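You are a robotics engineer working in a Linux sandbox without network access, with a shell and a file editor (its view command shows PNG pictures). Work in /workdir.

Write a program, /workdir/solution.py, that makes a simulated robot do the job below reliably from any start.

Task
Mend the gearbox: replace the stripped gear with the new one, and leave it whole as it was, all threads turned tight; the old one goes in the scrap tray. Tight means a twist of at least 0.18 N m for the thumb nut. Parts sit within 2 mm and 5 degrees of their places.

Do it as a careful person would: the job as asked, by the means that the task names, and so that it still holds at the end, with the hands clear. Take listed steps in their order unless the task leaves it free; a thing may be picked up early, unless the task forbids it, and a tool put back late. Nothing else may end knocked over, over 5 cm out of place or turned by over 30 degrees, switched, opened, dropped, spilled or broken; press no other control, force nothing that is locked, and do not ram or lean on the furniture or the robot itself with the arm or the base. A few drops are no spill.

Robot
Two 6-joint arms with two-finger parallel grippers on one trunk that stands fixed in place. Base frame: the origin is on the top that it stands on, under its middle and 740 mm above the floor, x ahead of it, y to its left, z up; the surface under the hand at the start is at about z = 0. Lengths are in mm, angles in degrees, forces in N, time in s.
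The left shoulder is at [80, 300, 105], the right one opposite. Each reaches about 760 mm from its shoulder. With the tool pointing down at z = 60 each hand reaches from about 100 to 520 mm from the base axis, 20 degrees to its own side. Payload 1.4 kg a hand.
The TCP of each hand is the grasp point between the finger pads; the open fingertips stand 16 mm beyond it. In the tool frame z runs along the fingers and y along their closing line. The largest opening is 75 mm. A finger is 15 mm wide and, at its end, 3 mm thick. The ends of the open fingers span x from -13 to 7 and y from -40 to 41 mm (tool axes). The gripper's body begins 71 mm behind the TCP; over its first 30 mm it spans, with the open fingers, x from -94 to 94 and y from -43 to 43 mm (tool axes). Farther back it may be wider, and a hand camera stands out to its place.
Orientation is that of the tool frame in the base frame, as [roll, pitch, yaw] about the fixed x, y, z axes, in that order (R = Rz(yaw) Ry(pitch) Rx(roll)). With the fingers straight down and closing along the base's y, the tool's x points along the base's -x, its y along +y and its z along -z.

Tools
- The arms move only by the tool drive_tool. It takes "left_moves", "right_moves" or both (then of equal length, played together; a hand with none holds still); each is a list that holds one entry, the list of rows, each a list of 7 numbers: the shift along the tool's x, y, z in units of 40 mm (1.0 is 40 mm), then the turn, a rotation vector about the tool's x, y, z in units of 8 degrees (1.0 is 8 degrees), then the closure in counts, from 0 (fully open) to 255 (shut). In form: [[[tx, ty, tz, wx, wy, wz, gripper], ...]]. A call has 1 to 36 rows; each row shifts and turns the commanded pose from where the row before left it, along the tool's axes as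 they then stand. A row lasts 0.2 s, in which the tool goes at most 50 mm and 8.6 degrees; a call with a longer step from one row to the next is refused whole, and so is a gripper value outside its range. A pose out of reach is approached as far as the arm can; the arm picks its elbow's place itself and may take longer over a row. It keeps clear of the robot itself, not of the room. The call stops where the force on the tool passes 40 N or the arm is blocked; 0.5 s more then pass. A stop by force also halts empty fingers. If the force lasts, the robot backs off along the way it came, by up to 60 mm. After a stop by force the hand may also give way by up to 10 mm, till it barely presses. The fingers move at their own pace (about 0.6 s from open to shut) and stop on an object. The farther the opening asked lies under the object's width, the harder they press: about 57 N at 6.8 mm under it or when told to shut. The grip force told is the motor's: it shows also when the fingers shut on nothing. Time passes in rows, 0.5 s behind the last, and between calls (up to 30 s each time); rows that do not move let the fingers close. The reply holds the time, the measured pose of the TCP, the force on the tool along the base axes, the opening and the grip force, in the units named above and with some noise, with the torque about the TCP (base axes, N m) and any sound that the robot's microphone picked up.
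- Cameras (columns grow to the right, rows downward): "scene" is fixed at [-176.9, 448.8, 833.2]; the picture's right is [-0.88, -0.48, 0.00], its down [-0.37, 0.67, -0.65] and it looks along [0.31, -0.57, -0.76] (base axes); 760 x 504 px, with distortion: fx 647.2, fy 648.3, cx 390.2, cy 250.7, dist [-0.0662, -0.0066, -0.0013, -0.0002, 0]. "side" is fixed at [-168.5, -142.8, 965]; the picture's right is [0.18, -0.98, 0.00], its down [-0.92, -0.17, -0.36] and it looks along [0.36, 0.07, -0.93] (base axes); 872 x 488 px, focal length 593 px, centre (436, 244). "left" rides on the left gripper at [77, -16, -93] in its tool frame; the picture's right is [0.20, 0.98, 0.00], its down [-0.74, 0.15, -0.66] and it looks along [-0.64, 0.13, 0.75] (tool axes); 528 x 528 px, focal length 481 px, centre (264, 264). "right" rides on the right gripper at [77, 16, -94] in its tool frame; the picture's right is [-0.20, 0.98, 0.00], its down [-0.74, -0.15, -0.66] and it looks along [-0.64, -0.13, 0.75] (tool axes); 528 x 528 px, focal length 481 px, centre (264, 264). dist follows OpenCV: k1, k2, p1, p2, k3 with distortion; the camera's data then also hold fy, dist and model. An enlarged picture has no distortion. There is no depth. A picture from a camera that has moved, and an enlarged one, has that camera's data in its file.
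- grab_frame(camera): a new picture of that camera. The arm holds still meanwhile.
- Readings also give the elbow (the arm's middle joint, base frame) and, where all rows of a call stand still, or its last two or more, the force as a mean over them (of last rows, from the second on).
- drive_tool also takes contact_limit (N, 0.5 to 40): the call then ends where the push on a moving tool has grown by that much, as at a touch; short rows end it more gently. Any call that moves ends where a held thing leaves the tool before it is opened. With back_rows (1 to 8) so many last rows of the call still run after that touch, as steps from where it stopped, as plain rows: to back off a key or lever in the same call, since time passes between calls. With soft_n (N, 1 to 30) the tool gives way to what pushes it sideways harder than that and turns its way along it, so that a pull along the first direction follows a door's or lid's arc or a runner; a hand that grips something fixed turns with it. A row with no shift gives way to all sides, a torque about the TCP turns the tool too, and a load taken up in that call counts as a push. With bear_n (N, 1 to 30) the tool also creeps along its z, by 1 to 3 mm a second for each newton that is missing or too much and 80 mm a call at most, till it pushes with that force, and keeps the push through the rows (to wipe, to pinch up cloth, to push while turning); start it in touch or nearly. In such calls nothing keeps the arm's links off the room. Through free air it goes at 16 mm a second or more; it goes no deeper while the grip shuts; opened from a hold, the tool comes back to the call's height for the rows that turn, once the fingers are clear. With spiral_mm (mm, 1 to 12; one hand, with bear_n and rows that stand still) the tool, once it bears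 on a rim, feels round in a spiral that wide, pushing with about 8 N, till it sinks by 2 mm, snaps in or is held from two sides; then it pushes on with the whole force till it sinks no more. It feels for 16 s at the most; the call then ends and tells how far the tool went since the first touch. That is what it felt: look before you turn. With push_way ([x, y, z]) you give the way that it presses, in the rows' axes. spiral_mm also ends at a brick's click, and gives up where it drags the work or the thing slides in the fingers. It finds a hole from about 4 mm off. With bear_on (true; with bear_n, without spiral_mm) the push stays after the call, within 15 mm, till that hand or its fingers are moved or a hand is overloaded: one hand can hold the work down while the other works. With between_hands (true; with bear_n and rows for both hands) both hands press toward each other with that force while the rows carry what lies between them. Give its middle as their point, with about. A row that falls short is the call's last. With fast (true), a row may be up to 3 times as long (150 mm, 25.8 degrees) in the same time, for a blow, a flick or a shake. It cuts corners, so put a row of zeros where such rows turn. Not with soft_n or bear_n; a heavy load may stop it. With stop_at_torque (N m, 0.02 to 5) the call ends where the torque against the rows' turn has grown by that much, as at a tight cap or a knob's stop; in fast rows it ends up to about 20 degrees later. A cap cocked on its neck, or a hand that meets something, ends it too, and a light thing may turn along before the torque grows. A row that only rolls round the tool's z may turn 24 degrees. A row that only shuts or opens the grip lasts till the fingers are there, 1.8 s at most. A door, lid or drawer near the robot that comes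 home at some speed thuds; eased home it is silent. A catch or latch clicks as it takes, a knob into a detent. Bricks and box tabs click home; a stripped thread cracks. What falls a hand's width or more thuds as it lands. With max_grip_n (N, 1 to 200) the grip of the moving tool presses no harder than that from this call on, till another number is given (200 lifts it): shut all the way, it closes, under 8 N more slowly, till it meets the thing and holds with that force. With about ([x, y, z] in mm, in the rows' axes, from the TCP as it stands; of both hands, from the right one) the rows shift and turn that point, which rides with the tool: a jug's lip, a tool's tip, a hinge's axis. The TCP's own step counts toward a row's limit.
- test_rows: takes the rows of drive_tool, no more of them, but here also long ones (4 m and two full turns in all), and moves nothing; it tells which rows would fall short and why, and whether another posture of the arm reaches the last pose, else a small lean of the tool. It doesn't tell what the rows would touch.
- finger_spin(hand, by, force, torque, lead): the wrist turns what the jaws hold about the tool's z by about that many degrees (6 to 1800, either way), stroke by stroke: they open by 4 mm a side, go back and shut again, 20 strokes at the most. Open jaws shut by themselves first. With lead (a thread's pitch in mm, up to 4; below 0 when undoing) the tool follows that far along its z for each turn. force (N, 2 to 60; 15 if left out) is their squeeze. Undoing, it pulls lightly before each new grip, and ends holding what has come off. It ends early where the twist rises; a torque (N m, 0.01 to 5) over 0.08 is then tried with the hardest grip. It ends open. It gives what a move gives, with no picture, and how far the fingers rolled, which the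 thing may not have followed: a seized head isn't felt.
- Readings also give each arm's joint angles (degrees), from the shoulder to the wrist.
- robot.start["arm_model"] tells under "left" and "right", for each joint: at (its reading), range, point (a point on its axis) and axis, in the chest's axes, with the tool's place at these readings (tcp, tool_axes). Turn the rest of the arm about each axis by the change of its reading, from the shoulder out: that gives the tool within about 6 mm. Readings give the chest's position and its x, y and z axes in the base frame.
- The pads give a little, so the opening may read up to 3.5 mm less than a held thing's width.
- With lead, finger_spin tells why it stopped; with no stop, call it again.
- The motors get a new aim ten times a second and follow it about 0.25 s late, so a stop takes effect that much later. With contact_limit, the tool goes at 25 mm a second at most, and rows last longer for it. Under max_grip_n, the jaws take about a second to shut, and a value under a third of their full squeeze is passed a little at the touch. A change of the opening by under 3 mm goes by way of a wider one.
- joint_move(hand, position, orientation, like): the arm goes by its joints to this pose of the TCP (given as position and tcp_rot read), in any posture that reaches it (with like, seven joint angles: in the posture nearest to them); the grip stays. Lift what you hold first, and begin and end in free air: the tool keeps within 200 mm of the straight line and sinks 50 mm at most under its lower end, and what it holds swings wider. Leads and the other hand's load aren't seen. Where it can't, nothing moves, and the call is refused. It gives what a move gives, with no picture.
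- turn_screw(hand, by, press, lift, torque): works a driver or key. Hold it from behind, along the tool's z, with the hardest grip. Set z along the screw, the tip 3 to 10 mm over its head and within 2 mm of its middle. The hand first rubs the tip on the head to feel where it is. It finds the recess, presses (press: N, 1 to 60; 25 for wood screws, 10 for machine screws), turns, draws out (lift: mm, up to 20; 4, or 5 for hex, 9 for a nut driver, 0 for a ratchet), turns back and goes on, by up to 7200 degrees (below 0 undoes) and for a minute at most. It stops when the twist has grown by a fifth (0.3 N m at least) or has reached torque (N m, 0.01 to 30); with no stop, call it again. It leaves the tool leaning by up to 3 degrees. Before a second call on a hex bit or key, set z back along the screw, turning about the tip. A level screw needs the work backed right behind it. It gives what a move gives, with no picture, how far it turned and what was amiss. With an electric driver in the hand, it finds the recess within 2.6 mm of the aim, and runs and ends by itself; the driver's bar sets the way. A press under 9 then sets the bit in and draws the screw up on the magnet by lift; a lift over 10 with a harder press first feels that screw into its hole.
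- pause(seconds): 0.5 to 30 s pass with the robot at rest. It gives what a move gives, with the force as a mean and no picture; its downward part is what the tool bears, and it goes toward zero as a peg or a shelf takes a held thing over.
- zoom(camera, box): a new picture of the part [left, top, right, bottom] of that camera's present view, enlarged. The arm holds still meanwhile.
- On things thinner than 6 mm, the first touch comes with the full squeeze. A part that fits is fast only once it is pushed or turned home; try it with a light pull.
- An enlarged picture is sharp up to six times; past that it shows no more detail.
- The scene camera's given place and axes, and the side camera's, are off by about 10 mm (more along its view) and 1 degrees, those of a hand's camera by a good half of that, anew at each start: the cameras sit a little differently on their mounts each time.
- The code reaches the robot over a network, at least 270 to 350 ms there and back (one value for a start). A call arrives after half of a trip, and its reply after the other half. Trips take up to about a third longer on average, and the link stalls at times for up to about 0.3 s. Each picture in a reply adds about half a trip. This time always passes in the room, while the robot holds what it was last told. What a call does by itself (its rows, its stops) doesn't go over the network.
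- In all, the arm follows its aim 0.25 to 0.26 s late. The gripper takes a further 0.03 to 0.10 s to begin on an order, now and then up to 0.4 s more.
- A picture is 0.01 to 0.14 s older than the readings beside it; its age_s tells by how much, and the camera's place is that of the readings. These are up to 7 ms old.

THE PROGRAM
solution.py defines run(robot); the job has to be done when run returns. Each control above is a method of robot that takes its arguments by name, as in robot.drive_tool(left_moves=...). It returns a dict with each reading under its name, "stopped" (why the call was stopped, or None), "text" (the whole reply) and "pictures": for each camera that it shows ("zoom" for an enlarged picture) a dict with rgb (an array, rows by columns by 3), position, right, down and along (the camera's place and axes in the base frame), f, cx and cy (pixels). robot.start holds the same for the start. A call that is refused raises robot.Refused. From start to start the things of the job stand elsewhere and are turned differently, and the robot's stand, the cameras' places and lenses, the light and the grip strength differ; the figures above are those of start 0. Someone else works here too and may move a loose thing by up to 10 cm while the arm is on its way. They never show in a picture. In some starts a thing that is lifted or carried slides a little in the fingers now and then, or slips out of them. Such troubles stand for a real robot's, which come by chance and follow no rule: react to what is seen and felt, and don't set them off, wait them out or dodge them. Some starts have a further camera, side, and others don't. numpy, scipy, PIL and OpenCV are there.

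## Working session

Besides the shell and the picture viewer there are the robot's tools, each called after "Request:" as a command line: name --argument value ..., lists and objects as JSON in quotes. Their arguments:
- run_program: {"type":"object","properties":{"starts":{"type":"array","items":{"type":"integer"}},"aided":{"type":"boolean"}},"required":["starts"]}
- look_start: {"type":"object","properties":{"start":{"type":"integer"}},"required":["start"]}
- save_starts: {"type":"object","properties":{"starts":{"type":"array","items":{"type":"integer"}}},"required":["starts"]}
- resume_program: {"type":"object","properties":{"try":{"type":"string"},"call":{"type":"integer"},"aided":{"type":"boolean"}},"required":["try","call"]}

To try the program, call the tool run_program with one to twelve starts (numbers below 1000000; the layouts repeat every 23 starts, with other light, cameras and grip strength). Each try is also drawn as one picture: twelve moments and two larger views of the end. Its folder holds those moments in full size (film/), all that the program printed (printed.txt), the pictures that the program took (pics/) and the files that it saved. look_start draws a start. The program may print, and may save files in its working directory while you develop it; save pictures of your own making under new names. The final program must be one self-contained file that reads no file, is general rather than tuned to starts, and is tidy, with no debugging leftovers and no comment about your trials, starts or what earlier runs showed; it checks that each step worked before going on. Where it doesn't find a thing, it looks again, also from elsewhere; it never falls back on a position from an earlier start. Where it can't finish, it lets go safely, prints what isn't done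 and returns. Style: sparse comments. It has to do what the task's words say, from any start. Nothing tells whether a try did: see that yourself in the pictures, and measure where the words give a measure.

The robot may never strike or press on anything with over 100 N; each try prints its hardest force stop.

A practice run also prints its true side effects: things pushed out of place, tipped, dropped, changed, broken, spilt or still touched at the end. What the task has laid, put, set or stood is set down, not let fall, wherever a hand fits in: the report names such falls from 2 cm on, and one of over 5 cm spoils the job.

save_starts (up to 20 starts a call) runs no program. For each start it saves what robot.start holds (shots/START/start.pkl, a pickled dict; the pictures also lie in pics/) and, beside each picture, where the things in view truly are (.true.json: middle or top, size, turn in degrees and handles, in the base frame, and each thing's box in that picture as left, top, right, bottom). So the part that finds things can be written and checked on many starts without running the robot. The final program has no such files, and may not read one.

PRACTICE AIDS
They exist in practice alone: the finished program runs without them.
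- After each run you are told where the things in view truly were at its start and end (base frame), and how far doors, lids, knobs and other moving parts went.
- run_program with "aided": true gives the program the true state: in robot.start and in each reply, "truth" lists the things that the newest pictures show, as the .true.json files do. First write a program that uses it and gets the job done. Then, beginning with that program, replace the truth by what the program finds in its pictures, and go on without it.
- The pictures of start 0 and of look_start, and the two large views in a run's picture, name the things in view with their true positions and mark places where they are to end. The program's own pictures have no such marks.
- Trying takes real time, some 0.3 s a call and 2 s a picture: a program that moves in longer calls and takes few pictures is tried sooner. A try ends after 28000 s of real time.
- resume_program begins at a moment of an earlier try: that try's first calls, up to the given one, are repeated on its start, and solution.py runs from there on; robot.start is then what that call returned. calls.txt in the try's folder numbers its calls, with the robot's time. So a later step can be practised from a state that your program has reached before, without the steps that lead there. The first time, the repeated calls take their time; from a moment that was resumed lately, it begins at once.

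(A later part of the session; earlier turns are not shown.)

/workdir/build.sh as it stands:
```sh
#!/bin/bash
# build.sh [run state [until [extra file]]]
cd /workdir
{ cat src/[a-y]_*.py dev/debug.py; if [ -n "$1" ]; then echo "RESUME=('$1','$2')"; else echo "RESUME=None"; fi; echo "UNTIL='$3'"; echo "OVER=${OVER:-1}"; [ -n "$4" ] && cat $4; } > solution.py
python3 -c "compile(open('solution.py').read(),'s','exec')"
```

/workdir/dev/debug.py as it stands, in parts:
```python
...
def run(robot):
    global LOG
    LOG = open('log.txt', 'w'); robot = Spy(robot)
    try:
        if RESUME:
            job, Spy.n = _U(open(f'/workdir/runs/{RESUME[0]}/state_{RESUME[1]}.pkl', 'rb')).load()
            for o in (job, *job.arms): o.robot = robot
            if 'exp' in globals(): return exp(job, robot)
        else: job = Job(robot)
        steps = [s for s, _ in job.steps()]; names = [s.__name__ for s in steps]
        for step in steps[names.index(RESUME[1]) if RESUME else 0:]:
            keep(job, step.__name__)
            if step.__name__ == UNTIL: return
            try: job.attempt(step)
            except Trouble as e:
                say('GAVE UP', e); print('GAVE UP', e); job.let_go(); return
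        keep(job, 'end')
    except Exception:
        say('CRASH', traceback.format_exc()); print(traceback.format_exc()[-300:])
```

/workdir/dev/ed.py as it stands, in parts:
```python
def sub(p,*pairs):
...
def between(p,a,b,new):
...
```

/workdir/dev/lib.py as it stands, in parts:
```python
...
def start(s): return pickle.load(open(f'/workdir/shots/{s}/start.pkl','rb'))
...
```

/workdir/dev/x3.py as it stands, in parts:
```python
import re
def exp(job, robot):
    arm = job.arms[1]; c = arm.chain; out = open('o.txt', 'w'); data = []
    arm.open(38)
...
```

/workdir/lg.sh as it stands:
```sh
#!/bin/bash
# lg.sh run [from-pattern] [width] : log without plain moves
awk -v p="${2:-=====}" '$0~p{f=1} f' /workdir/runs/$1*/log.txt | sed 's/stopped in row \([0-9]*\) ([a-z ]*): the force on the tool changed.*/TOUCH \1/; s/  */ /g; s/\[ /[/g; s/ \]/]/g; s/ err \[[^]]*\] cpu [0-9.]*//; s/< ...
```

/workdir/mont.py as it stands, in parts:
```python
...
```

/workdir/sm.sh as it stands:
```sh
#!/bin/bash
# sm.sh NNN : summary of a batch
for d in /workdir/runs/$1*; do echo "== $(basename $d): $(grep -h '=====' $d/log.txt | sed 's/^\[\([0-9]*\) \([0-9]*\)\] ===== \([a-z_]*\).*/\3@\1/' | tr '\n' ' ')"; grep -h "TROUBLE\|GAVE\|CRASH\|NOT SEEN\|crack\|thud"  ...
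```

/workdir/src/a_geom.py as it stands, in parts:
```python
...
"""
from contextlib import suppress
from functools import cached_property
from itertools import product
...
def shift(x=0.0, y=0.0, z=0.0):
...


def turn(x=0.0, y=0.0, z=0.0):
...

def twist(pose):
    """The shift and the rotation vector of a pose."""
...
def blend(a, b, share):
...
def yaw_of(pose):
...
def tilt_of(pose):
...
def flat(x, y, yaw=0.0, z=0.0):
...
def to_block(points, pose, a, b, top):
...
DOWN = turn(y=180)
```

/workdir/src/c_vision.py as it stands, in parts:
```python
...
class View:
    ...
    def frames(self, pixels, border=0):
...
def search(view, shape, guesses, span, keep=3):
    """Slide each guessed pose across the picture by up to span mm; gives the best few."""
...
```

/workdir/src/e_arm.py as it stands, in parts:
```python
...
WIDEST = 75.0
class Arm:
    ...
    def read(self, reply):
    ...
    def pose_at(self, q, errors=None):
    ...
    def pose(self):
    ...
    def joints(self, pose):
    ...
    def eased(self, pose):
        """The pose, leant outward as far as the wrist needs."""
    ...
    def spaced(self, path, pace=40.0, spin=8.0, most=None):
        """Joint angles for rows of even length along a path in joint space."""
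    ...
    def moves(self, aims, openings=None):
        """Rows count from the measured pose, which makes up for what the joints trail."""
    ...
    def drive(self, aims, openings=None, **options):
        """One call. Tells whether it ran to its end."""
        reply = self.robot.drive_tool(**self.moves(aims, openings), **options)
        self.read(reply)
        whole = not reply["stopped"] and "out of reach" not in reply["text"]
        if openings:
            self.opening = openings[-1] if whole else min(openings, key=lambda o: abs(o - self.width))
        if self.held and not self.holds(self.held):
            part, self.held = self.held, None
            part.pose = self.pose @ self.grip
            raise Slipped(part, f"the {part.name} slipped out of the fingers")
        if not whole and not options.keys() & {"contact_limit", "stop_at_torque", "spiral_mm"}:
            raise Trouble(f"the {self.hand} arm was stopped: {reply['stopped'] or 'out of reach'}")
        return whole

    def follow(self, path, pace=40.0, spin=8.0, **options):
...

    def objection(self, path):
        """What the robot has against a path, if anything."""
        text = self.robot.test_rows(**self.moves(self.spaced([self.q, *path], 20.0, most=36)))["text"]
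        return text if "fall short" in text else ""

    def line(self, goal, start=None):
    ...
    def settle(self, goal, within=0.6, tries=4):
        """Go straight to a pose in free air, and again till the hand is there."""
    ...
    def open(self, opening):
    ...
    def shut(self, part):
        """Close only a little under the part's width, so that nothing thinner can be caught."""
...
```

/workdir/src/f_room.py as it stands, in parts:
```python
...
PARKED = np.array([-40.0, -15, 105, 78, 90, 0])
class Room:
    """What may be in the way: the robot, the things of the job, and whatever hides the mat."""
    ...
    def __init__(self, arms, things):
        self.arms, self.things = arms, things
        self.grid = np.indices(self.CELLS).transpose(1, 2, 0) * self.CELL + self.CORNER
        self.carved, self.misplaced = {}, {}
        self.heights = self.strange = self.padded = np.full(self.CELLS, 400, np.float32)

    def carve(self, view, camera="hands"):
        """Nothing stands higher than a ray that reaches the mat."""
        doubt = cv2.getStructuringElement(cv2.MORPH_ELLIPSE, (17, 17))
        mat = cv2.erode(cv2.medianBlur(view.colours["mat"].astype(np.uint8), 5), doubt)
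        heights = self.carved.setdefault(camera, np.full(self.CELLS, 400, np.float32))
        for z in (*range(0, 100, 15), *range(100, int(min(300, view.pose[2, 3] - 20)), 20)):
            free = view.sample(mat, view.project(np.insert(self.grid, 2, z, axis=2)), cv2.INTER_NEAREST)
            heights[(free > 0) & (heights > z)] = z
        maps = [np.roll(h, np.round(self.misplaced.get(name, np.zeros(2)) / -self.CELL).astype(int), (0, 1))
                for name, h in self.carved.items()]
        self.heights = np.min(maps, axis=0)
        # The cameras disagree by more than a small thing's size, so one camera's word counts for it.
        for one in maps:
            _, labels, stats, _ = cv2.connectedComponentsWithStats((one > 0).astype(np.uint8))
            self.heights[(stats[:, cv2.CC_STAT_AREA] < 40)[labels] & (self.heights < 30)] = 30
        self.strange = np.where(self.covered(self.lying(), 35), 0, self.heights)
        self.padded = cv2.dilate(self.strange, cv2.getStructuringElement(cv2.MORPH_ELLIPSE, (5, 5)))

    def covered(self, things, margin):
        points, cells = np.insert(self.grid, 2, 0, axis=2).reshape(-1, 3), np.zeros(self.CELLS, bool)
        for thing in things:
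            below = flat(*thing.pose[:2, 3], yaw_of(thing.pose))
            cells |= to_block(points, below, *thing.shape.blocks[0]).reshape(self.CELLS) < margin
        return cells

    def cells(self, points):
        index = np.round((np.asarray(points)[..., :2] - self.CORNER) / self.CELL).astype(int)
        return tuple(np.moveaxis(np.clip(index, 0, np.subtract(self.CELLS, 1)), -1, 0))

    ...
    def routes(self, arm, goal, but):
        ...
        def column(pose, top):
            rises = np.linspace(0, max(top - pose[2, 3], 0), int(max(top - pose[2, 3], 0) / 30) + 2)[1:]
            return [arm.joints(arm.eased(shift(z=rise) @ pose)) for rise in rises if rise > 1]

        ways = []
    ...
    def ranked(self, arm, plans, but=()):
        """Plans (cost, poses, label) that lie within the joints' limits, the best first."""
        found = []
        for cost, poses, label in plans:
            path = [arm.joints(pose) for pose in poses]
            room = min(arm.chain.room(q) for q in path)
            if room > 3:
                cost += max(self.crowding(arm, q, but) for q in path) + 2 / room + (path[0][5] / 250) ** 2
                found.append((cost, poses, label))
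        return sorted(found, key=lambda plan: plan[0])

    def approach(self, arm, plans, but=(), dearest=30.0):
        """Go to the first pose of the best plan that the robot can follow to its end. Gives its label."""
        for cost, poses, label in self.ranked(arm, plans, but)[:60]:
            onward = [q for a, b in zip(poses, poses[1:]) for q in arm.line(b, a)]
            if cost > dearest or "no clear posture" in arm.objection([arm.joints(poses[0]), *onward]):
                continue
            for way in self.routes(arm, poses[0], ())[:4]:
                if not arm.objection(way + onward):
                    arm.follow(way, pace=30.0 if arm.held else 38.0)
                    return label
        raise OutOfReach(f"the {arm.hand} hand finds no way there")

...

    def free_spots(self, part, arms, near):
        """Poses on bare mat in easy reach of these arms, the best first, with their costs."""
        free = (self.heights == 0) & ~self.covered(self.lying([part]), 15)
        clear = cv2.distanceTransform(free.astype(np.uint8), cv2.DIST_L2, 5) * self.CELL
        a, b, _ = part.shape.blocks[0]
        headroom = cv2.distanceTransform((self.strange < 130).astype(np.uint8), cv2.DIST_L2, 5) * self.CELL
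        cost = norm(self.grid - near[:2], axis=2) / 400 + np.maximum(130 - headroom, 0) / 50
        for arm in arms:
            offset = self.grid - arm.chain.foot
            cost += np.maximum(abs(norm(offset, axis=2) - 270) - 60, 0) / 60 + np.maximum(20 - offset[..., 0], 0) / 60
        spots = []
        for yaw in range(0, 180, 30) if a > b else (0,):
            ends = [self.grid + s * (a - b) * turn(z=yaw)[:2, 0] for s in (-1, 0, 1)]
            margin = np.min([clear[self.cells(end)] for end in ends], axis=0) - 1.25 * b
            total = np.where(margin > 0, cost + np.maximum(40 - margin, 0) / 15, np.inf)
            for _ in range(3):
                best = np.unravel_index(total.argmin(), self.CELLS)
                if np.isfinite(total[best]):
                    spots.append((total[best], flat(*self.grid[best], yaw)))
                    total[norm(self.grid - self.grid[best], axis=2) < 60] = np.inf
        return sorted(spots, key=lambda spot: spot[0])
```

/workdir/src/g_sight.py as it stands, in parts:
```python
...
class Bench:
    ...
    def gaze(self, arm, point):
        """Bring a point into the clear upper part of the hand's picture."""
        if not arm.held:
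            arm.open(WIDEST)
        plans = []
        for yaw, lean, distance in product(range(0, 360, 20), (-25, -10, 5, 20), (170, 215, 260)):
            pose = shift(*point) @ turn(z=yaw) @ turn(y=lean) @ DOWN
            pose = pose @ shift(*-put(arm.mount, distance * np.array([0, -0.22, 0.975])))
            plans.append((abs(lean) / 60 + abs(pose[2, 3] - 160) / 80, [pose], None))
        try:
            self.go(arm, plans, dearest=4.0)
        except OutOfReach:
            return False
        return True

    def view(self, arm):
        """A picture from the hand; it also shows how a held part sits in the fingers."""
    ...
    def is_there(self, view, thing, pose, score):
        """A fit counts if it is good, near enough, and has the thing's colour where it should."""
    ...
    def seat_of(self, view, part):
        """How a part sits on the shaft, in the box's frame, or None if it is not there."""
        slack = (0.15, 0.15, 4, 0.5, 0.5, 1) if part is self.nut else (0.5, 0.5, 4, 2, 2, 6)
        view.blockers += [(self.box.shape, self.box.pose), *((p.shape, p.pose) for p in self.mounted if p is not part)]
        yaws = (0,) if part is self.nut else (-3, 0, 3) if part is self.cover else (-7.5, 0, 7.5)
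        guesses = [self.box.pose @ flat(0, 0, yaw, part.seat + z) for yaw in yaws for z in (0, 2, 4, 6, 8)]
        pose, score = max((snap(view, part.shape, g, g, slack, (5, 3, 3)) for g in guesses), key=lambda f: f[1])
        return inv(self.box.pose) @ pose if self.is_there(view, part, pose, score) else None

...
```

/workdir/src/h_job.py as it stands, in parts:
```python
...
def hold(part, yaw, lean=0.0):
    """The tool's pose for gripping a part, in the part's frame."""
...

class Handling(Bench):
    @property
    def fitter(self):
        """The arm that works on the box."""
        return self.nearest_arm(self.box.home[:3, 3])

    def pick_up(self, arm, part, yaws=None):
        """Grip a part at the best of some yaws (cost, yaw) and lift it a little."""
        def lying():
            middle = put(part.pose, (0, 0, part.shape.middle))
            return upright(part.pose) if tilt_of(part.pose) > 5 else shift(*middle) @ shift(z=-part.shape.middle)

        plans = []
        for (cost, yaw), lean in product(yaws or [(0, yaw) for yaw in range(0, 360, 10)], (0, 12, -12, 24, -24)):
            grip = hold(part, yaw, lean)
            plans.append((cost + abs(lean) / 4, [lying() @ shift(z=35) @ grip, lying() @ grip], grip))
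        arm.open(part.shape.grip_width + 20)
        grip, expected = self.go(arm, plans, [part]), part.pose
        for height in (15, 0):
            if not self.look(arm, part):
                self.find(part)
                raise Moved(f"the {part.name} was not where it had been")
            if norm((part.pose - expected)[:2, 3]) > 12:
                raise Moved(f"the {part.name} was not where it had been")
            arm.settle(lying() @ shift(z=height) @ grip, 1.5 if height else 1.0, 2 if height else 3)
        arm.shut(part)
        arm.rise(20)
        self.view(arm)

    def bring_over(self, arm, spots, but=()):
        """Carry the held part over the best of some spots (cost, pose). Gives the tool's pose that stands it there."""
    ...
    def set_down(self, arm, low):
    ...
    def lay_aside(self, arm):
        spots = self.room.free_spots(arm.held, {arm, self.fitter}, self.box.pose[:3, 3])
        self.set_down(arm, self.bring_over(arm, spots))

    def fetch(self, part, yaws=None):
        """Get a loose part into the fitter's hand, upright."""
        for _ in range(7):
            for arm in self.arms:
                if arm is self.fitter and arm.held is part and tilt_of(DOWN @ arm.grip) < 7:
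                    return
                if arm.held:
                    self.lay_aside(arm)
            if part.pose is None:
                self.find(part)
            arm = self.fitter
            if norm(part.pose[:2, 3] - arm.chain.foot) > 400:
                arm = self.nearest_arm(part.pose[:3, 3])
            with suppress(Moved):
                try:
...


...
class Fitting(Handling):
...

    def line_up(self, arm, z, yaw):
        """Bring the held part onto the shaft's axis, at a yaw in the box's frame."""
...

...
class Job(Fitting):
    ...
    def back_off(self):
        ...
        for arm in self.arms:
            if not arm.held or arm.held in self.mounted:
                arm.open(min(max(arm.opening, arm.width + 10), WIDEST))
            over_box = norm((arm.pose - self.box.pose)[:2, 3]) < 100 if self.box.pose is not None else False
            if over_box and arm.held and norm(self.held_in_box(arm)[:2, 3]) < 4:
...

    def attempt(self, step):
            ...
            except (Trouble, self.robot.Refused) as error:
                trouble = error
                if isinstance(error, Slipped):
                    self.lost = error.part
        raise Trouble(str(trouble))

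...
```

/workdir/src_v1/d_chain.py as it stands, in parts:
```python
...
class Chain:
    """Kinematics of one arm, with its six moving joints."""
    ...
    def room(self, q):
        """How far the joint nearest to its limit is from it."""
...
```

```bash
cd /workdir && cat > /tmp/e.py <<'E'
exec(open('dev/ed.py').read())
sub('src/a_geom.py','from contextlib import suppress\n','import re\nfrom contextlib import suppress\n')
sub('src/e_arm.py',
'''        whole = not reply["stopped"] and "out of reach" not in reply["text"]
''','''        short = abs(twist(inv(self.pose) @ self.pose_at(aims[-1]))).max() if "out of reach" in reply["text"] else 0
        whole = not reply["stopped"] and short < 10
''')
between('src/e_arm.py','    def objection','    def line','''    def objection(self, way, onward=()):
        """What the robot has against a path, apart from its very beginning."""
        aims = [*self.spaced([self.q, *way], 20.0, most=36 - len(onward)), *onward]
        text = self.robot.test_rows(**self.moves(aims))["text"]
        rows = re.search(r"fall short: row ([\\d, ]+)", text)
        return text if rows and int(rows[1].split(",")[-1]) > min(2, len(aims) - 1) else ""

''')
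sub('src/f_room.py',
'''        self.carved, self.misplaced = {}, {}
''','''        self.carved, self.misplaced, self.shunned = {}, {}, []
        self.feet = [(np.eye(4), (35, 35, 1)),
                     *((shift(*arm.chain.foot), block) for arm in arms for block in ((37, 102, 1), (50, 40, 1)))]
''',
'''        self.strange = np.where(self.covered(self.lying(), 35), 0, self.heights)
''','''        self.strange = np.where(self.covered(self.footprints(), 35), 0, self.heights)
''',
'''            return [arm.joints(arm.eased(shift(z=rise) @ pose)) for rise in rises if rise > 1]
''','''            out = pose[:2, 3] - arm.chain.foot
            return [arm.joints(arm.eased(shift(*out / norm(out) * np.clip(150 - norm(out), 0, rise), rise) @ pose))
                    for rise in rises if rise > 1]
''',
'''                found.append((cost, poses, label))
''','''                cost += sum(abs(path - q).max(1).min() < 12 for q in self.shunned)
                found.append((cost, poses, label))
''','[:60]','[:150]',
'arm.objection([arm.joints(poses[0]), *onward])','arm.objection([arm.joints(poses[0])], onward)',
'if not arm.objection(way + onward):','if not arm.objection(way, onward):')
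between('src/f_room.py','    def covered','    def cells','''    def footprints(self, but=()):
        return self.feet + [(flat(*t.pose[:2, 3], yaw_of(t.pose)), t.shape.blocks[0]) for t in self.lying(but)]

    def covered(self, footprints, margin):
        points = np.insert(self.grid, 2, 0, axis=2)
        return np.any([to_block(points, pose, *block) < margin for pose, block in footprints], axis=0)

''')
sub('src/f_room.py',
'def free_spots(self, part, arms, near):','def free_spots(self, part, arms, near, booked=()):',
'~self.covered(self.lying([part]), 15)','~self.covered([*self.footprints([part]), *booked], 15)',
'''            offset = self.grid - arm.chain.foot
            cost += np.maximum(abs(norm(offset, axis=2) - 270) - 60, 0) / 60 + np.maximum(20 - offset[..., 0], 0) / 60
''','''            offset = self.grid - arm.chain.foot
            cost += np.interp(norm(offset, axis=2), (0, 140, 210, 330, 380, 800), (10, 1.2, 0, 0, 0.8, 30))
            cost += np.maximum(20 - offset[..., 0], 0) / 60
''')
sub('src/g_sight.py','dearest=4.0','dearest=7.0',
'''        view.blockers += [(self.box.shape, self.box.pose), *((p.shape, p.pose) for p in self.mounted if p is not part)]
''','''        view.blockers += [(thing.shape, thing.pose) for thing in (self.box, *self.mounted)]
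        view.blockers = [(shape, pose) for shape, pose in view.blockers if shape is not part.shape]
''','@ pose if self.is_there(view, part, pose, score) else None','@ pose if score > 0.7 or self.is_there(view, part, pose, score) else None')
sub('src/h_job.py',
'''        for (cost, yaw), lean in product(yaws or [(0, yaw) for yaw in range(0, 360, 10)], (0, 12, -12, 24, -24)):
            grip = hold(part, yaw, lean)
            plans.append((cost + abs(lean) / 4, [lying() @ shift(z=35) @ grip, lying() @ grip], grip))
''','''        for (cost, yaw), lean, edge in product(yaws or [(0, y) for y in range(0, 360, 10)], range(-24, 25, 8), (0, 4)):
            grip = hold(part, yaw, lean) @ shift(-edge)
            plans.append((cost + abs(lean) / 4 + edge / 2, [lying() @ backed(grip, 35), lying() @ grip], grip))
''','arm.settle(lying() @ shift(z=height) @ grip,','arm.settle(lying() @ backed(grip, height),',
'''        arm.shut(part)
        arm.rise(20)
''','''        arm.shut(part)
        arm.follow(arm.line(backed(arm.pose, 22)), pace=12.0)
''',
'''class Handling(Bench):''','''def backed(tool, distance):
    return tool @ shift(-distance / 5, 0, -distance)


class Handling(Bench):''',
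'''        spots = self.room.free_spots(arm.held, {arm, self.fitter}, self.box.pose[:3, 3])
        self.set_down(arm, self.bring_over(arm, spots))
''','''        """Stand the held part on the mat. The roomiest spot is kept for the cover."""
        arms, near, booked = {arm, self.fitter}, self.box.pose[:3, 3], []
        if self.cover in self.mounted:
            booked = [(spot, (100, 58, 1)) for _, spot in self.room.free_spots(self.cover, arms, near)[:1]]
        self.set_down(arm, self.bring_over(arm, self.room.free_spots(arm.held, arms, near, booked)))
''',
'''        for _ in range(7):
            for arm in self.arms:
                if arm is self.fitter and arm.held is part and tilt_of(DOWN @ arm.grip) < 7:
                    return
                if arm.held:
                    self.lay_aside(arm)
''','''        reach = 425
        for _ in range(7):
            for arm in self.arms:
                if arm is self.fitter and arm.held is part and tilt_of(DOWN @ arm.grip) < 7:
                    return
                if arm.held:
                    self.lay_aside(arm)
                    reach += 30
''','arm.chain.foot) > 400','arm.chain.foot) > reach',
'''            if not arm.held or arm.held in self.mounted:
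                arm.open(min(max(arm.opening, arm.width + 10), WIDEST))
''','''            if arm.held in self.mounted or (not arm.held and arm.squeeze > 3):
                arm.open(min(arm.width + 12, WIDEST))
''',
'''                trouble = error
''','''                trouble = error
                self.room.shunned += [arm.q for arm in self.arms if abs(arm.q - PARKED).max() > 20]
''')
sub('dev/debug.py',"            for o in (job, *job.arms): o.robot = robot\n","""            for o in (job, *job.arms): o.robot = robot
            for k, v in Room(job.arms, job.room.things).__dict__.items(): job.room.__dict__.setdefault(k, v)
""")
E
python3 /tmp/e.py && ./build.sh 019_start22 fit_new_gear
```

```text
(no output)
```

Request:
resume_program --try "019_start22" --call 219

```text
start 22: the program ran to its end; ended at 406 s after 70 calls; force stops 0; side effects: none; picture: runs/021_start22/film.png
truly, at the start (base frame, mm): wrist gearbox middle [144.0, -101.0, 46.0], turned -119.0 degrees; steel pinion middle [161.0, -70.0, 56.0], turned -104.0 degrees; output gear middle [122.0, -141.0, 56.0], turned -110.0 degrees; new gear middle [-24.0, -279.0, 10.0], turned 173.0 degrees; clear cover middle [144.0, -101.0, 76.0], turned -119.0 degrees; thumb nut middle [144.0, -101.0, 93.0], turned -119.0 degrees; stripped gear middle [144.0, -101.0, 56.0], turned -119.0 degrees; scrap tray top [160.0, 130.0, 4.0], turned -90.0 degrees; lid middle [475.0, 190.0, 153.0], turned -80.0 degrees; penetrating oil can middle [475.0, 190.0, 81.0], turned -80.0 degrees; leaflet middle [438.0, -215.0, 133.0], turned -83.0 degrees; spacer sleeve middle [210.0, 240.0, 15.0], turned -80.0 degrees; scrap tray middle [160.0, 130.0, 15.0], turned -90.0 degrees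; parts bin middle [475.0, -560.0, 63.0], turned -90.0 degrees; parts bin middle [475.0, 680.0, 63.0], turned -93.0 degrees
truly, at the end (base frame, mm): wrist gearbox middle [144.0, -101.0, 46.0], turned -119.0 degrees; steel pinion middle [161.0, -70.0, 56.0], turned -104.0 degrees; output gear middle [122.0, -141.0, 56.0], turned -110.0 degrees; new gear middle [-24.0, -279.0, 10.0], turned 173.0 degrees; clear cover middle [213.0, -568.0, 8.0], turned 120.0 degrees; thumb nut middle [229.0, -202.0, 9.0], turned -154.0 degrees; stripped gear middle [160.0, 129.0, 14.0], turned 129.0 degrees; scrap tray top [160.0, 130.0, 4.0], turned -90.0 degrees; spacer sleeve middle [210.0, 240.0, 15.0], turned -80.0 degrees; leaflet middle [438.0, -215.0, 133.0], turned -83.0 degrees; parts bin middle [475.0, -560.0, 63.0], turned -90.0 degrees; scrap tray middle [160.0, 130.0, 15.0], turned -90.0 degrees; lid middle [475.0, 190.0, 153.0], turned -80.0 degrees; penetrating oil can middle [475.0, 190.0, 81.0], turned -80.0 degrees; parts bin middle [475.0, 680.0, 63.0], turned -93.0 degrees
GAVE UP the left hand finds no way there
```

```bash
cd /workdir; ./sm.sh 021 20
```

```text
== 021_start22: fit_new_gear@219 
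[239 350] TROUBLE OutOfReach the right hand finds no way there approach<go<gaze<find<fetch<fit
[243 359] look r new gear NOT SEEN 0.27
[247 362] look r new gear NOT SEEN 0.3
[251 365] look r new gear NOT SEEN 0.29
[258 375] look l new gear NOT SEEN 0.25
[262 378] look l new gear NOT SEEN 0.34
[272 384] TROUBLE OutOfReach the right hand finds no way there approach<go<gaze<find<fetch<fit
[276 389] look r new gear NOT SEEN 0.3
[280 394] look r new gear NOT SEEN 0.3
[285 401] TROUBLE OutOfReach the right hand finds no way there approach<go<pick_up<fetch<fit<fit_new_gear
[289 406] TROUBLE OutOfReach the left hand finds no way there approach<go<pick_up<fetch<fit<fit_new_gear
[289 406] TROUBLE OutOfReach the right hand finds no way there approach<go<pick_up<fetch<fit<fit_new_gear
[289 406] TROUBLE OutOfReach the left hand finds no way there approach<go<pick_up<fetch<fit<fit_new_gear
[289 406] TROUBLE OutOfReach the right hand finds no way there approach<go<pick_up<fetch<fit<fit_new_gear
[289 406] TROUBLE OutOfReach the left hand finds no way there approach<go<pick_up<fetch<fit<fit_new_gear
[289 406] TROUBLE OutOfReach the right hand finds no way there approach<go<pick_up<fetch<fit<fit_new_gear
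[289 406] TROUBLE OutOfReach the left hand finds no way there approach<go<pick_up<fetch<fit<fit_new_gear
[289 406] TROUBLE OutOfReach the right hand finds no way there approach<go<pick_up<fetch<fit<fit_new_gear
[289 406] TROUBLE OutOfReach the left hand finds no way there approach<go<pick_up<fetch<fit<fit_new_gear
[289 406] TROUBLE OutOfReach the right hand finds no way there approach<go<pick_up<fetch<fit<fit_new_gear
   
```

```bash
cd /workdir && ./lg.sh 021_start22 "=====" 170 | grep -v "approach<" | awk '/ no:/{n++; if(n>5) next} {print}' | head -40
```

```text
[219 0] ===== fit_new_gear call 219 real 0
[221 0] hints new gear [-24. -281.] [-23. -292.] [-24. -281.] [-23. -292.] [-23. -292.] [-24. -281.]
[222 350] r open<gaze<find<fetch 1 p [164.6 121.6 68.1] F [0.5 1.5 0.8] Tz 0.01 w 74.6 0.1
[222 350] ranked r 32 [3.7 3.9 4.1 5.1] [160. -31. 134. 84. 87. 17.] cpu 0.0
[223 350] no: short: row 7, 8, 9, 10, 11, 12, 13, 14, 15, 16, 17, 18, 19, 20, 21, 22, 23, 24, 25, 26, 27, 28, 29, 30 (row 7: the arm would mee
[224 350] no: short: row 7, 8, 9, 10, 11, 12, 13, 14, 15, 16, 17, 18, 19, 20, 21, 22, 23, 24, 25, 26 (row 7: the arm would meet the robot's bo
[225 350] no: short: row 20, 21, 22, 23, 24, 25, 26, 27, 28, 29, 30, 31, 32, 33 (row 20: the arm would meet the robot's body; short by 9.0 mm 
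[226 350] no: short: row 20, 21, 22, 23 (row 20: the arm would meet the robot's body; short by 7.0 mm and 3.0 degrees; another posture of the 
[227 350] no: short: row 20, 21, 22 (row 20: the arm would meet the robot's body; short by 9.0 mm and 5.0 degrees; another posture of the arm 
[239 350] ranked r 127 [0.7 0.7 0.7 0.7] [69. -25. 122. 75. 91. 6.] cpu 0.1
[243 359] not there new gear [237.4 -20.7 2.7 5.9 -1.8 23.2] 0.3
[243 359] not there new gear [126.6 -118.4 33.5 -1.5 3.1 10.4] 0.3
[243 359] not there new gear [205.3 67.5 -10.5 3.5 0.1 26.] 0.27
[243 359] look r new gear NOT SEEN 0.27
[243 359] ranked r 122 [0.7 0.8 0.8 0.8] [87. -29. 124. 78. 94. 24.] cpu 0.1
[247 362] not there new gear [360.5 -112.3 -13.1 -1.6 2.6 -1.9] 0.29
[247 362] not there new gear [137.6 -73.5 0.3 -6.5 3.5 13.1] 0.26
[247 362] not there new gear [267.9 28.4 -9.7 5.8 -5.2 14.9] 0.3
[247 362] look r new gear NOT SEEN 0.3
[247 362] ranked r 126 [0.7 0.7 0.7 0.7] [52. -21. 119. 73. 88. -10.] cpu 0.1
[251 365] not there new gear [180. -106.7 -15.2 7.5 7.2 12.6] 0.28
[251 365] not there new gear [154.7 -102.7 11. 2.9 6.1 15.3] 0.29
[251 365] look r new gear NOT SEEN 0.29
[251 365] ranked r 1 [0.2] [-40. -15. 105. 78. 90. -0.] cpu 0.0
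[254 370] ranked l 110 [0.5 0.5 0.5 0.5] [86. -7. 106. 71. 91. 6.] cpu 0.1
[258 375] not there new gear [356.1 -112.4 5.5 -2. -2.4 11.9] 0.29
[258 375] not there new gear [4.2 8.2 21.3 -2. -2. 9.5] 0.22
[258 375] not there new gear [129.1 -101.9 12.8 3.3 2.5 -0.9] 0.25
[258 375] look l new gear NOT SEEN 0.25
[258 375] ranked l 106 [0.5 0.5 0.5 0.5] [67. -0. 99. 71. 91. 7.] cpu 0.1
[262 378] not there new gear [213. -155.2 -27.5 -1.3 0.2 -0.5] 0.34
[262 378] look l new gear NOT SEEN 0.34
[264 378] hints new gear [-23. -292.] [-24. -281.] [-24. -281.] [-24. -281.] [-23. -292.] [-23. -292.]
[264 378] ranked l 1 [1.3] [-40. -15. 105. 78. 90. 0.] cpu 0.0
[267 384] ranked r 57 [2.8 4.7 5.1 5.8] [57. -30. 133. 83. 87. 15.] cpu 0.0
[272 384] ranked r 112 [0.8 0.9 0.9 0.9] [35. -36. 127. 81. 92. 13.] cpu 0.1
[276 389] not there new gear [183.9 -107. -9.7 -5.1 6. 2.7] 0.31
[276 389] not there new gear [396.7 -383. -27.4 25.6 -0.5 11.5] 0.59
[276 389] not there new gear [185.1 -105.5 -11.9 -4.9 5.5 3.] 0.3
[276 389] look r new gear NOT SEEN 0.3
```

```bash
cd /workdir && ./lg.sh 021_start22 "^.280 " 170 | head -14; grep -n "look r new gear \[" runs/021_start22/log.txt | cut -c1-200; grep -h "^.28[45] " -A3 runs/021_start22/log.txt | cut -c1-150 | head -0
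```

```text
[280 394] not there new gear [138. -65.8 -4.6 3. 2.6 -1.1] 0.23
[280 394] not there new gear [-20.6 37.1 8.1 1.6 -3.6 1.3] 0.3
[280 394] look r new gear NOT SEEN 0.3
[280 394] ranked r 110 [1.1 1.1 1.1 1.1] [36. -24. 128. 53. 87. -6.] cpu 0.1
[283 399] r approach<go<gaze 10 p [234.3 -163.7 108.6] F [0.6 0.4 0.2] Tz -0.04 w 74.6 0.1
[284 399] not there new gear [220.1 -42.7 3.5 -2.5 -1.1 20.3] 0.21
[284 399] look r new gear [488.1 -187.8 21.4 20.2 9.2 4.8] 0.59
[285 401] r open<pick_up<fetch<fit 1 p [233.5 -163.6 108.1] F [1.1 0.7 0.9] Tz -0.01 w 37.4 0.1
[285 401] ranked r 0 [] cpu 0.1
[285 401] TROUBLE OutOfReach the right hand finds no way there approach<go<pick_up<fetch<fit<fit_new_gear
[286 402] l open<pick_up<fetch<fit 1 p [217. 431.3 174.3] F [-0.1 -0.3 0.] Tz 0.03 w 38.2 0.0
[286 402] ranked r 1 [0.2] [-40. -15. 105. 78. 90. -0.] cpu 0.0
[289 406] r approach<park<go 11 p [217.3 -431.1 175.2] F [-0.2 0.6 -0.6] Tz -0.01 w 37.4 0.1
[289 406] ranked l 0 [] cpu 0.1
76:[284 399] look r new gear [ 488.1 -187.8   21.4   20.2    9.2    4.8] 0.59 err [ 0.2  0.3 -0.4 -1.6  1.   2.5  0.1  0.8 -0.1] cpu 0.5
```

```bash
cd /workdir && cat > dev/x4.py <<'E'
def exp(job, robot):
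    arm = job.arms[1]; c = arm.chain; data = []; rng = np.random.default_rng(1)
    arm.follow([np.array([60, -15, 105, 78, 90, 0.]), np.array([70, -20, 115, 78, 90, 0.])])
    for opening, count in ((38, 1000), (75, 500)):
        arm.open(opening)
        for _ in range(count):
            while True:
                base = rng.random() < 0.65
                az = rng.uniform(-20, 178) if base else rng.uniform(-130, 40)
                at = flat(*(c.foot if base else (0, 0)), az)
                p = at @ flat(rng.uniform(50, 120) if base else rng.uniform(20, 100), 0, rng.uniform(0, 360), rng.choice([22, 26, 40, 60, 90, 120, 160, 200])) @ turn(y=rng.choice([0, 0, rng.uniform(-30, 30)])) @ DOWN
                o = shift(*at[:2, 0] * 110, rng.uniform(0, 50)) @ p
                Q = [c.joints(blend(o, p, k)) for k in np.linspace(0, 1, 28)]
                Q = [q for q in Q if c.room(q) > 2]
                if len(Q) > 14 and abs(np.diff(Q, axis=0)).max() < 15: break
            Q = list(np.linspace(arm.q, Q[0], 9)[1:-1]) + Q
            t = robot.test_rows(**arm.moves(Q))['text']
            m = re.search(r'short: row ([\d, ]+)', t)
            data.append((np.array(Q), sorted(int(k) - 1 for k in m[1].split(',')) if m else [], opening, t))
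    pickle.dump(data, open('d.pkl', 'wb'))
E
./build.sh 019_start22 fit_new_gear "" dev/x4.py
```

```text
(no output)
```

Request:
resume_program --try "019_start22" --call 219

```text
start 22: the program ran to its end; ended at 816 s after 1503 calls; force stops 0; side effects: none; picture: runs/022_start22/film.png
truly, at the start (base frame, mm): wrist gearbox middle [144.0, -101.0, 46.0], turned -119.0 degrees; steel pinion middle [161.0, -70.0, 56.0], turned -104.0 degrees; output gear middle [122.0, -141.0, 56.0], turned -110.0 degrees; new gear middle [-24.0, -279.0, 10.0], turned 173.0 degrees; clear cover middle [144.0, -101.0, 76.0], turned -119.0 degrees; thumb nut middle [144.0, -101.0, 93.0], turned -119.0 degrees; stripped gear middle [144.0, -101.0, 56.0], turned -119.0 degrees; scrap tray top [160.0, 130.0, 4.0], turned -90.0 degrees; lid middle [475.0, 190.0, 153.0], turned -80.0 degrees; penetrating oil can middle [475.0, 190.0, 81.0], turned -80.0 degrees; leaflet middle [438.0, -215.0, 133.0], turned -83.0 degrees; spacer sleeve middle [210.0, 240.0, 15.0], turned -80.0 degrees; scrap tray middle [160.0, 130.0, 15.0], turned -90.0 degrees; parts bin middle [475.0, -560.0, 63.0], turned -90.0 degrees; parts bin middle [475.0, 680.0, 63.0], turned -93.0 degrees
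truly, at the end (base frame, mm): wrist gearbox middle [144.0, -101.0, 46.0], turned -119.0 degrees; steel pinion middle [161.0, -70.0, 56.0], turned -104.0 degrees; output gear middle [122.0, -141.0, 56.0], turned -110.0 degrees; new gear middle [-24.0, -279.0, 10.0], turned 173.0 degrees; clear cover middle [213.0, -568.0, 8.0], turned 120.0 degrees; thumb nut middle [229.0, -202.0, 9.0], turned -154.0 degrees; stripped gear middle [160.0, 129.0, 14.0], turned 129.0 degrees; scrap tray top [160.0, 130.0, 4.0], turned -90.0 degrees; spacer sleeve middle [210.0, 240.0, 15.0], turned -80.0 degrees; scrap tray middle [160.0, 130.0, 15.0], turned -90.0 degrees; leaflet middle [438.0, -215.0, 133.0], turned -83.0 degrees; lid middle [475.0, 190.0, 153.0], turned -80.0 degrees; penetrating oil can middle [475.0, 190.0, 81.0], turned -80.0 degrees; parts bin middle [475.0, 680.0, 63.0], turned -93.0 degrees
```

```bash
cd /workdir; cat > dev/sc.py <<'E'
exec(open('dev/lib.py').read())
from collections import Counter
D=pickle.load(open('runs/022_start22/d.pkl','rb'));c=Chain(start(22)['arm_model']['right'],1)
print(Counter(re.search(r'\(row \d+: ([^;]*)',t)[1] if b else '' for Q,b,o,t in D))
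S=[]  # q, opening, label: 0 free, 1 boundary
for Q,b,o,t in D:
    k=b[0] if b else len(Q)
    if b and k>7 and 'body' in t.split(';')[0]: S.append(((Q[k]+Q[k-1])/2,o,1))
    for i in sorted(set(range(k-1 if not b else k-3,6,-6))): S.append((Q[i],o,0))
q=np.array([s[0] for s in S]);op=np.array([s[1] for s in S]);lab=np.array([s[2] for s in S])
F=np.array([c.frames(x) for x in q]);print(len(q),lab.sum())
pickle.dump((q,op,lab,F),open('/tmp/sc.pkl','wb'))
E
python3 dev/sc.py
```

```text
Counter({"the arm would meet the robot's body": 1252, '': 248})
4805 958
```

```bash
cd /workdir && cat > dev/sc2.py <<'E'
exec(open('dev/lib.py').read())
q,op,lab,F=pickle.load(open('/tmp/sc.pkl','rb'));foot=np.array([60,-300.,0])
T=F[:,2];EL=F[:,0,:3,3]-foot
SW=np.array([turn(z=x)[:3,:3] for x in q[:,0]]);UP=np.array([(turn(z=x[0])@turn(y=x[1]))[:3,:3] for x in q]);SH=SW@[20,0,105.]
def blk(p,c,h): o=abs(p-c)-h;return norm(np.maximum(o,0),axis=-1)+np.minimum(o.max(-1),0)
def seg(p,a,b): a=np.array(a,float);d=b-a;s=np.clip((p-a)@d/(d@d),0,1);return norm(p-a-s[...,None]*d,axis=-1)
single=np.array([(-50,0,-62,37),(-44,0,-120,45),(-44,0,-190,45),(86,16,-88,15),(30,10,-95,10)],float)
pair=np.array([(0,0,10,7),(-5,5,-25,16)],float);pair2=np.array([(-82,31,-55,14),(-10,31,-55,14)],float)
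body=np.array([53,50, 70,-157,30, 68,62, 37,102,0,10, 10,20,20,25,35, 10,15,30])
x0=np.r_[single.ravel(),pair.ravel(),pair2.ravel(),body];n1=single.size;n2=n1+pair.size;n3=n2+pair2.size
def gaps(x):
    B=[np.tile(x[:n1].reshape(1,-1,4),(len(q),1,1))]
    for s in(1,-1):
        b=np.tile(x[n1:n2].reshape(1,-1,4),(len(q),1,1));b[...,1]+=op[:,None]/2;B+=[b*(1,s,1,1),np.tile(x[n2:n3].reshape(1,-1,4),(len(q),1,1))*(1,s,1,1)]
    B=np.concatenate(B,1);P=np.einsum('nij,nkj->nki',T[:,:3,:3],B[...,:3])+T[:,None,:3,3];b=x[n3:];L=P-foot
    S=np.einsum('nji,nkj->nki',SW,L);U=np.einsum('nji,nkj->nki',UP,L-SH[:,None])
    G=[seg(P,(0,0,0),np.array([0,0,b[0]]))-b[1],seg(P,(0,0,b[2]),np.array([b[3],0,537]))-b[4],seg(L,(0,0,0),np.array([0,0,b[5]]))-b[6],
       blk(L,0,b[7:10])-b[10],blk(S,np.array([b[11],0,95]),b[12:15])-b[15],blk(U,np.array([0,0,132]),np.array([b[16],b[17],132]))-b[18]]
    return np.array(G)-B[...,3]
def res(x,soft):
    g=gaps(x);m=g.min((0,2));g=m-soft*np.log(np.exp(-(g-m[:,None])/soft).sum((0,2)))
    return np.r_[np.where(lab==1,g,np.minimum(g-1,0)),0.25*(x-x0)]
x=x0
for soft in(3,0.3): x=least_squares(res,x,args=(soft,),loss='soft_l1',f_scale=3,max_nfev=25).x
g=gaps(x);m=g.min((0,2));print(np.percentile(m[lab==1],[1,5,25,50,75,95,99]),np.percentile(m[lab==0],[.5,2,5]))
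print(x[:n3].reshape(-1,4).round(),x[n3:].round())
w=g[:,lab==1].transpose(1,0,2);k=w.reshape(len(w),-1).argmin(1);print(np.bincount(k,minlength=w[0].size).reshape(w[0].shape))
np.save('/tmp/scx.npy',x)
for i in np.argsort(-m*lab)[:14]: print(round(m[i]),q[i].round(),T[i,:3,3].round(),op[i])
E
time python3 dev/sc2.py
```

```text
[-12.67  -6.47  -2.33   0.25   2.64  10.72  14.18] [-3.5   1.59  4.61]
[[ -73.   21.  -56.   27.]
 [ -46.    1. -147.   77.]
 [ -44.   -0. -190.   45.]
 [  95.   21.  -87.    7.]
 [  30.   10.  -95.   10.]
 [  -0.    1.    1.   13.]
 [ -37.  -12.  -59.   44.]
 [-106.   66.  -38.  -14.]
 [  -1.   33.  -48.   15.]] [  41.   47.   56. -180.   27.   89.   63.   12.   83.   45.   24.   -2.    8.    7.   22.   45.    3.   13.   19.]
[[12  0  0  0  0 53 19  7  6 19  2  5  0]
 [39 87  0 34  0 11  8 24  4  0  6 19  0]
 [ 3  1  0 37  0 38 41  5 27 47 44  7 41]
 [ 2  0  0  1  0 53 31  1  5 60 10  2  5]
 [ 0 12  0 77  0  0 11  0  4  0 10  0  4]
 [ 0  0  0 24  0  0  0  0  0  0  0  0  0]]
20 [104. -13. 129.  66.  97. 110.] [-12. -98.  64.] 38
17 [107. -13. 117.  77.  90. -92.] [ 38. -83. 123.] 38
16 [121. -11. 105.  85.  93. -98.] [-12. -79. 168.] 38
16 [102. -12. 134.  59.  90. -98.] [ 59. -86.  46.] 38
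15 [ 85.  -2. 119.  64.  73. -92.] [ 73. -46.  67.] 38
15 [108. -13. 117.  76.  90.  -0.] [   7. -141.  123.] 75
15 [  99.  -11.  135.   56.   90. -102.] [ 67. -79.  35.] 38
14 [ 110.  -14.  123.   71.   90. -102.] [ 24. -81.  97.] 38
14 [107. -11. 109.  82.  90.   4.] [   6. -132.  148.] 38
14 [ 91.  -1. 110.  71.  90. -98.] [ 97. -25. 106.] 38
14 [107. -13. 123.  71.  90.  11.] [   4. -147.   96.] 75
14 [ 89.   5.  99.  76.  90. -29.] [ 87. -44. 125.] 75
14 [117. -14. 121.  72.  90.  94.] [ -74. -130.  104.] 38
14 [113. -13. 120.  73.  90. -86.] [ 20. -92. 109.] 38
real	1m52.041s
user	1m44.640s
sys	0m12.066s
```

```bash
cd /workdir && cat > dev/sc2.py <<'E'
exec(open('dev/lib.py').read())
q,op,lab,F=pickle.load(open('/tmp/sc.pkl','rb'));foot=np.array([60,-300.,0])
k=(lab==1)|(np.arange(len(q))%4==0);q,op,lab,F=q[k],op[k],lab[k],F[k]
T=F[:,2]
SW=np.array([turn(z=x)[:3,:3] for x in q[:,0]]);UP=np.array([(turn(z=x[0])@turn(y=x[1]))[:3,:3] for x in q]);SH=SW@[20,0,105.]
def blk(p,c,h): o=abs(p-c)-h;return norm(np.maximum(o,0),axis=-1)+np.minimum(o.max(-1),0)
def cyl(p,r,h): return blk(np.stack([norm(p[...,:2],axis=-1),p[...,2]],-1),0,np.array([r,h]))
def seg(p,a,b): a=np.array(a,float);d=b-a;s=np.clip((p-a)@d/(d@d),0,1);return norm(p-a-s[...,None]*d,axis=-1)
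single=np.array([(-44,0,-110,50),(-44,0,-165,55),(88,18,-88,15),(-60,0,-55,30)],float)
pair=np.array([(0,0,10,7),(-5,5,-20,14)],float);pair2=np.array([(-85,28,-60,18),(-45,28,-55,18),(-5,28,-55,18)],float)
body=np.array([53,50, 70,-170,30, 105,55, 45,110,75, 70,75, 30])
x0=np.r_[single.ravel(),pair.ravel(),pair2.ravel(),body];n1=single.size;n2=n1+pair.size;n3=n2+pair2.size
def gaps(x):
    B=[np.tile(x[:n1].reshape(1,-1,4),(len(q),1,1))]
    for s in(1,-1):
        b=np.tile(x[n1:n2].reshape(1,-1,4),(len(q),1,1));b[...,1]+=op[:,None]/2;B+=[b*(1,s,1,1),np.tile(x[n2:n3].reshape(1,-1,4),(len(q),1,1))*(1,s,1,1)]
    B=np.concatenate(B,1);P=B[...,:3]@T[:,:3,:3].transpose(0,2,1)+T[:,None,:3,3];b=x[n3:];L=P-foot
    U=(L-SH[:,None])@UP
    G=[seg(P,(0,0,0),np.array([0,0,b[0]]))-b[1],seg(P,(0,0,b[2]),np.array([b[3],0,537]))-b[4],seg(L,(0,0,0),np.array([0,0,b[5]]))-b[6],
       blk(L,0,b[7:10]-10)-10,cyl(L,b[10]-10,b[11]-10)-10,seg(U,(0,0,0),np.array([0,0,264]))-b[12]]
    return np.array(G)-B[...,3]
def res(x,soft):
    g=gaps(x);m=g.min((0,2));g=m-soft*np.log(np.exp(-(g-m[:,None])/soft).sum((0,2)))
    return np.r_[np.where(lab==1,g,np.minimum(g-1,0)),np.repeat(0.1*(x-x0),9)]
x=x0
for soft in(3,0.3): x=least_squares(res,x,args=(soft,),loss='soft_l1',f_scale=4,max_nfev=30).x
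g=gaps(x);m=g.min((0,2));print(np.percentile(m[lab==1],[1,5,25,50,75,95,99]),np.percentile(m[lab==0],[.5,2,5]))
print(x[:n3].reshape(-1,4).round(),x[n3:].round())
w=g[:,lab==1].transpose(1,0,2);k=w.reshape(len(w),-1).argmin(1);print(np.bincount(k,minlength=w[0].size).reshape(w[0].shape))
print([m[lab==1][k//w.shape[2]==j].std().round(1) for j in range(len(g))])
E
time python3 dev/sc2.py
```

```text
[-15.33  -7.46  -2.09   0.     2.39   7.29  14.37] [-2.52  0.93  4.74]
[[ -50.  -27. -160.   65.]
 [ -46.   19. -168.   76.]
 [  93.   21.  -85.   10.]
 [ -72.   17.  -61.   34.]
 [  -0.    0.   -2.   18.]
 [ -26.  -13.  -50.   44.]
 [-103.   66.  -34.   -9.]
 [ -56.   35.  -67.   21.]
 [   1.   43.  -66.   13.]] [  44.   42.   60. -178.   22.  104.   56.   28.  101.   63.   64.   86.   21.]
[[  0   0   0  10  55  22   9   0   1  18   1   7   0   0]
 [ 40  51  31  46  11   4  24   0   2   0   1  21   2   0]
 [  5   2 103   0  19  28   4  13  21  15  21   4  10  29]
 [  0   0   0   4  51  34   0   0   0  54  19   2   0   0]
 [  0   0   9   0  22  19   8   1   3  43  21   8   2   4]
 [  0   0  24   0   0   0   0   0   0   0   0   0   0   0]]
[np.float64(4.3), np.float64(7.8), np.float64(3.0), np.float64(3.4), np.float64(5.2), np.float64(3.5)]
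real	0m33.910s
user	0m34.570s
sys	0m4.164s
```

```bash
cd /workdir && cat > dev/sc3.py <<'E'
s=open('dev/sc2.py').read()
s=s.replace("single=np.array([(-44,0,-110,50),(-44,0,-165,55),(88,18,-88,15),(-60,0,-55,30)],float)","single=np.array([(-46,0,-165,78),(88,19,-87,10),(-66,0,-62,32)],float)")
s=s.replace("pair=np.array([(0,0,10,7),(-5,5,-20,14)],float);pair2=np.array([(-85,28,-60,18),(-45,28,-55,18),(-5,28,-55,18)],float)","pair=np.array([(0,0,7,8),(-10,3,-28,18)],float);pair2=np.array([(-82,36,-55,12),(-10,30,-62,16)],float)")
s=s.replace("body=np.array([53,50, 70,-170,30, 105,55, 45,110,75, 70,75, 30])","body=np.array([45,48, 60,-178,28, 104,62, 35,107,70, 70,90, 27])")
s=s.replace("np.repeat(0.1*(x-x0),9)","np.repeat(np.where(np.arange(len(x))<n3,0.5,0.1)*(x-x0),25)")
exec(s)
E
python3 dev/sc3.py
```

```text
[-17.11  -8.28  -2.85   0.26   2.91   9.62  14.15] [-3.45  0.26  4.74]
[[ -44.    0. -164.   81.]
 [  91.   20.  -86.    6.]
 [ -65.    0.  -63.   30.]
 [   3.    0.    5.    7.]
 [ -12.   -1.  -29.   21.]
 [ -82.   37.  -53.   13.]
 [  -8.   31.  -62.   18.]] [  45.   49.   59. -174.   28.  103.   63.   33.  105.   69.   73.   83.   29.]
[[  0   1   1  26  48  22   2  17   1   8   0]
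 [ 95  32  14  10   5  47   2   0   1  23   0]
 [ 10 110   0  13  29  18  26  16  19  15  31]
 [  0   0   0  24  54   9   0  33  37   3   1]
 [  0   7   0  14  19   9   7  29  30  10   5]
 [  0  25   0   0   0   0   0   0   0   0   0]]
[np.float64(4.2), np.float64(8.6), np.float64(4.0), np.float64(4.4), np.float64(5.7), np.float64(3.3)]
```

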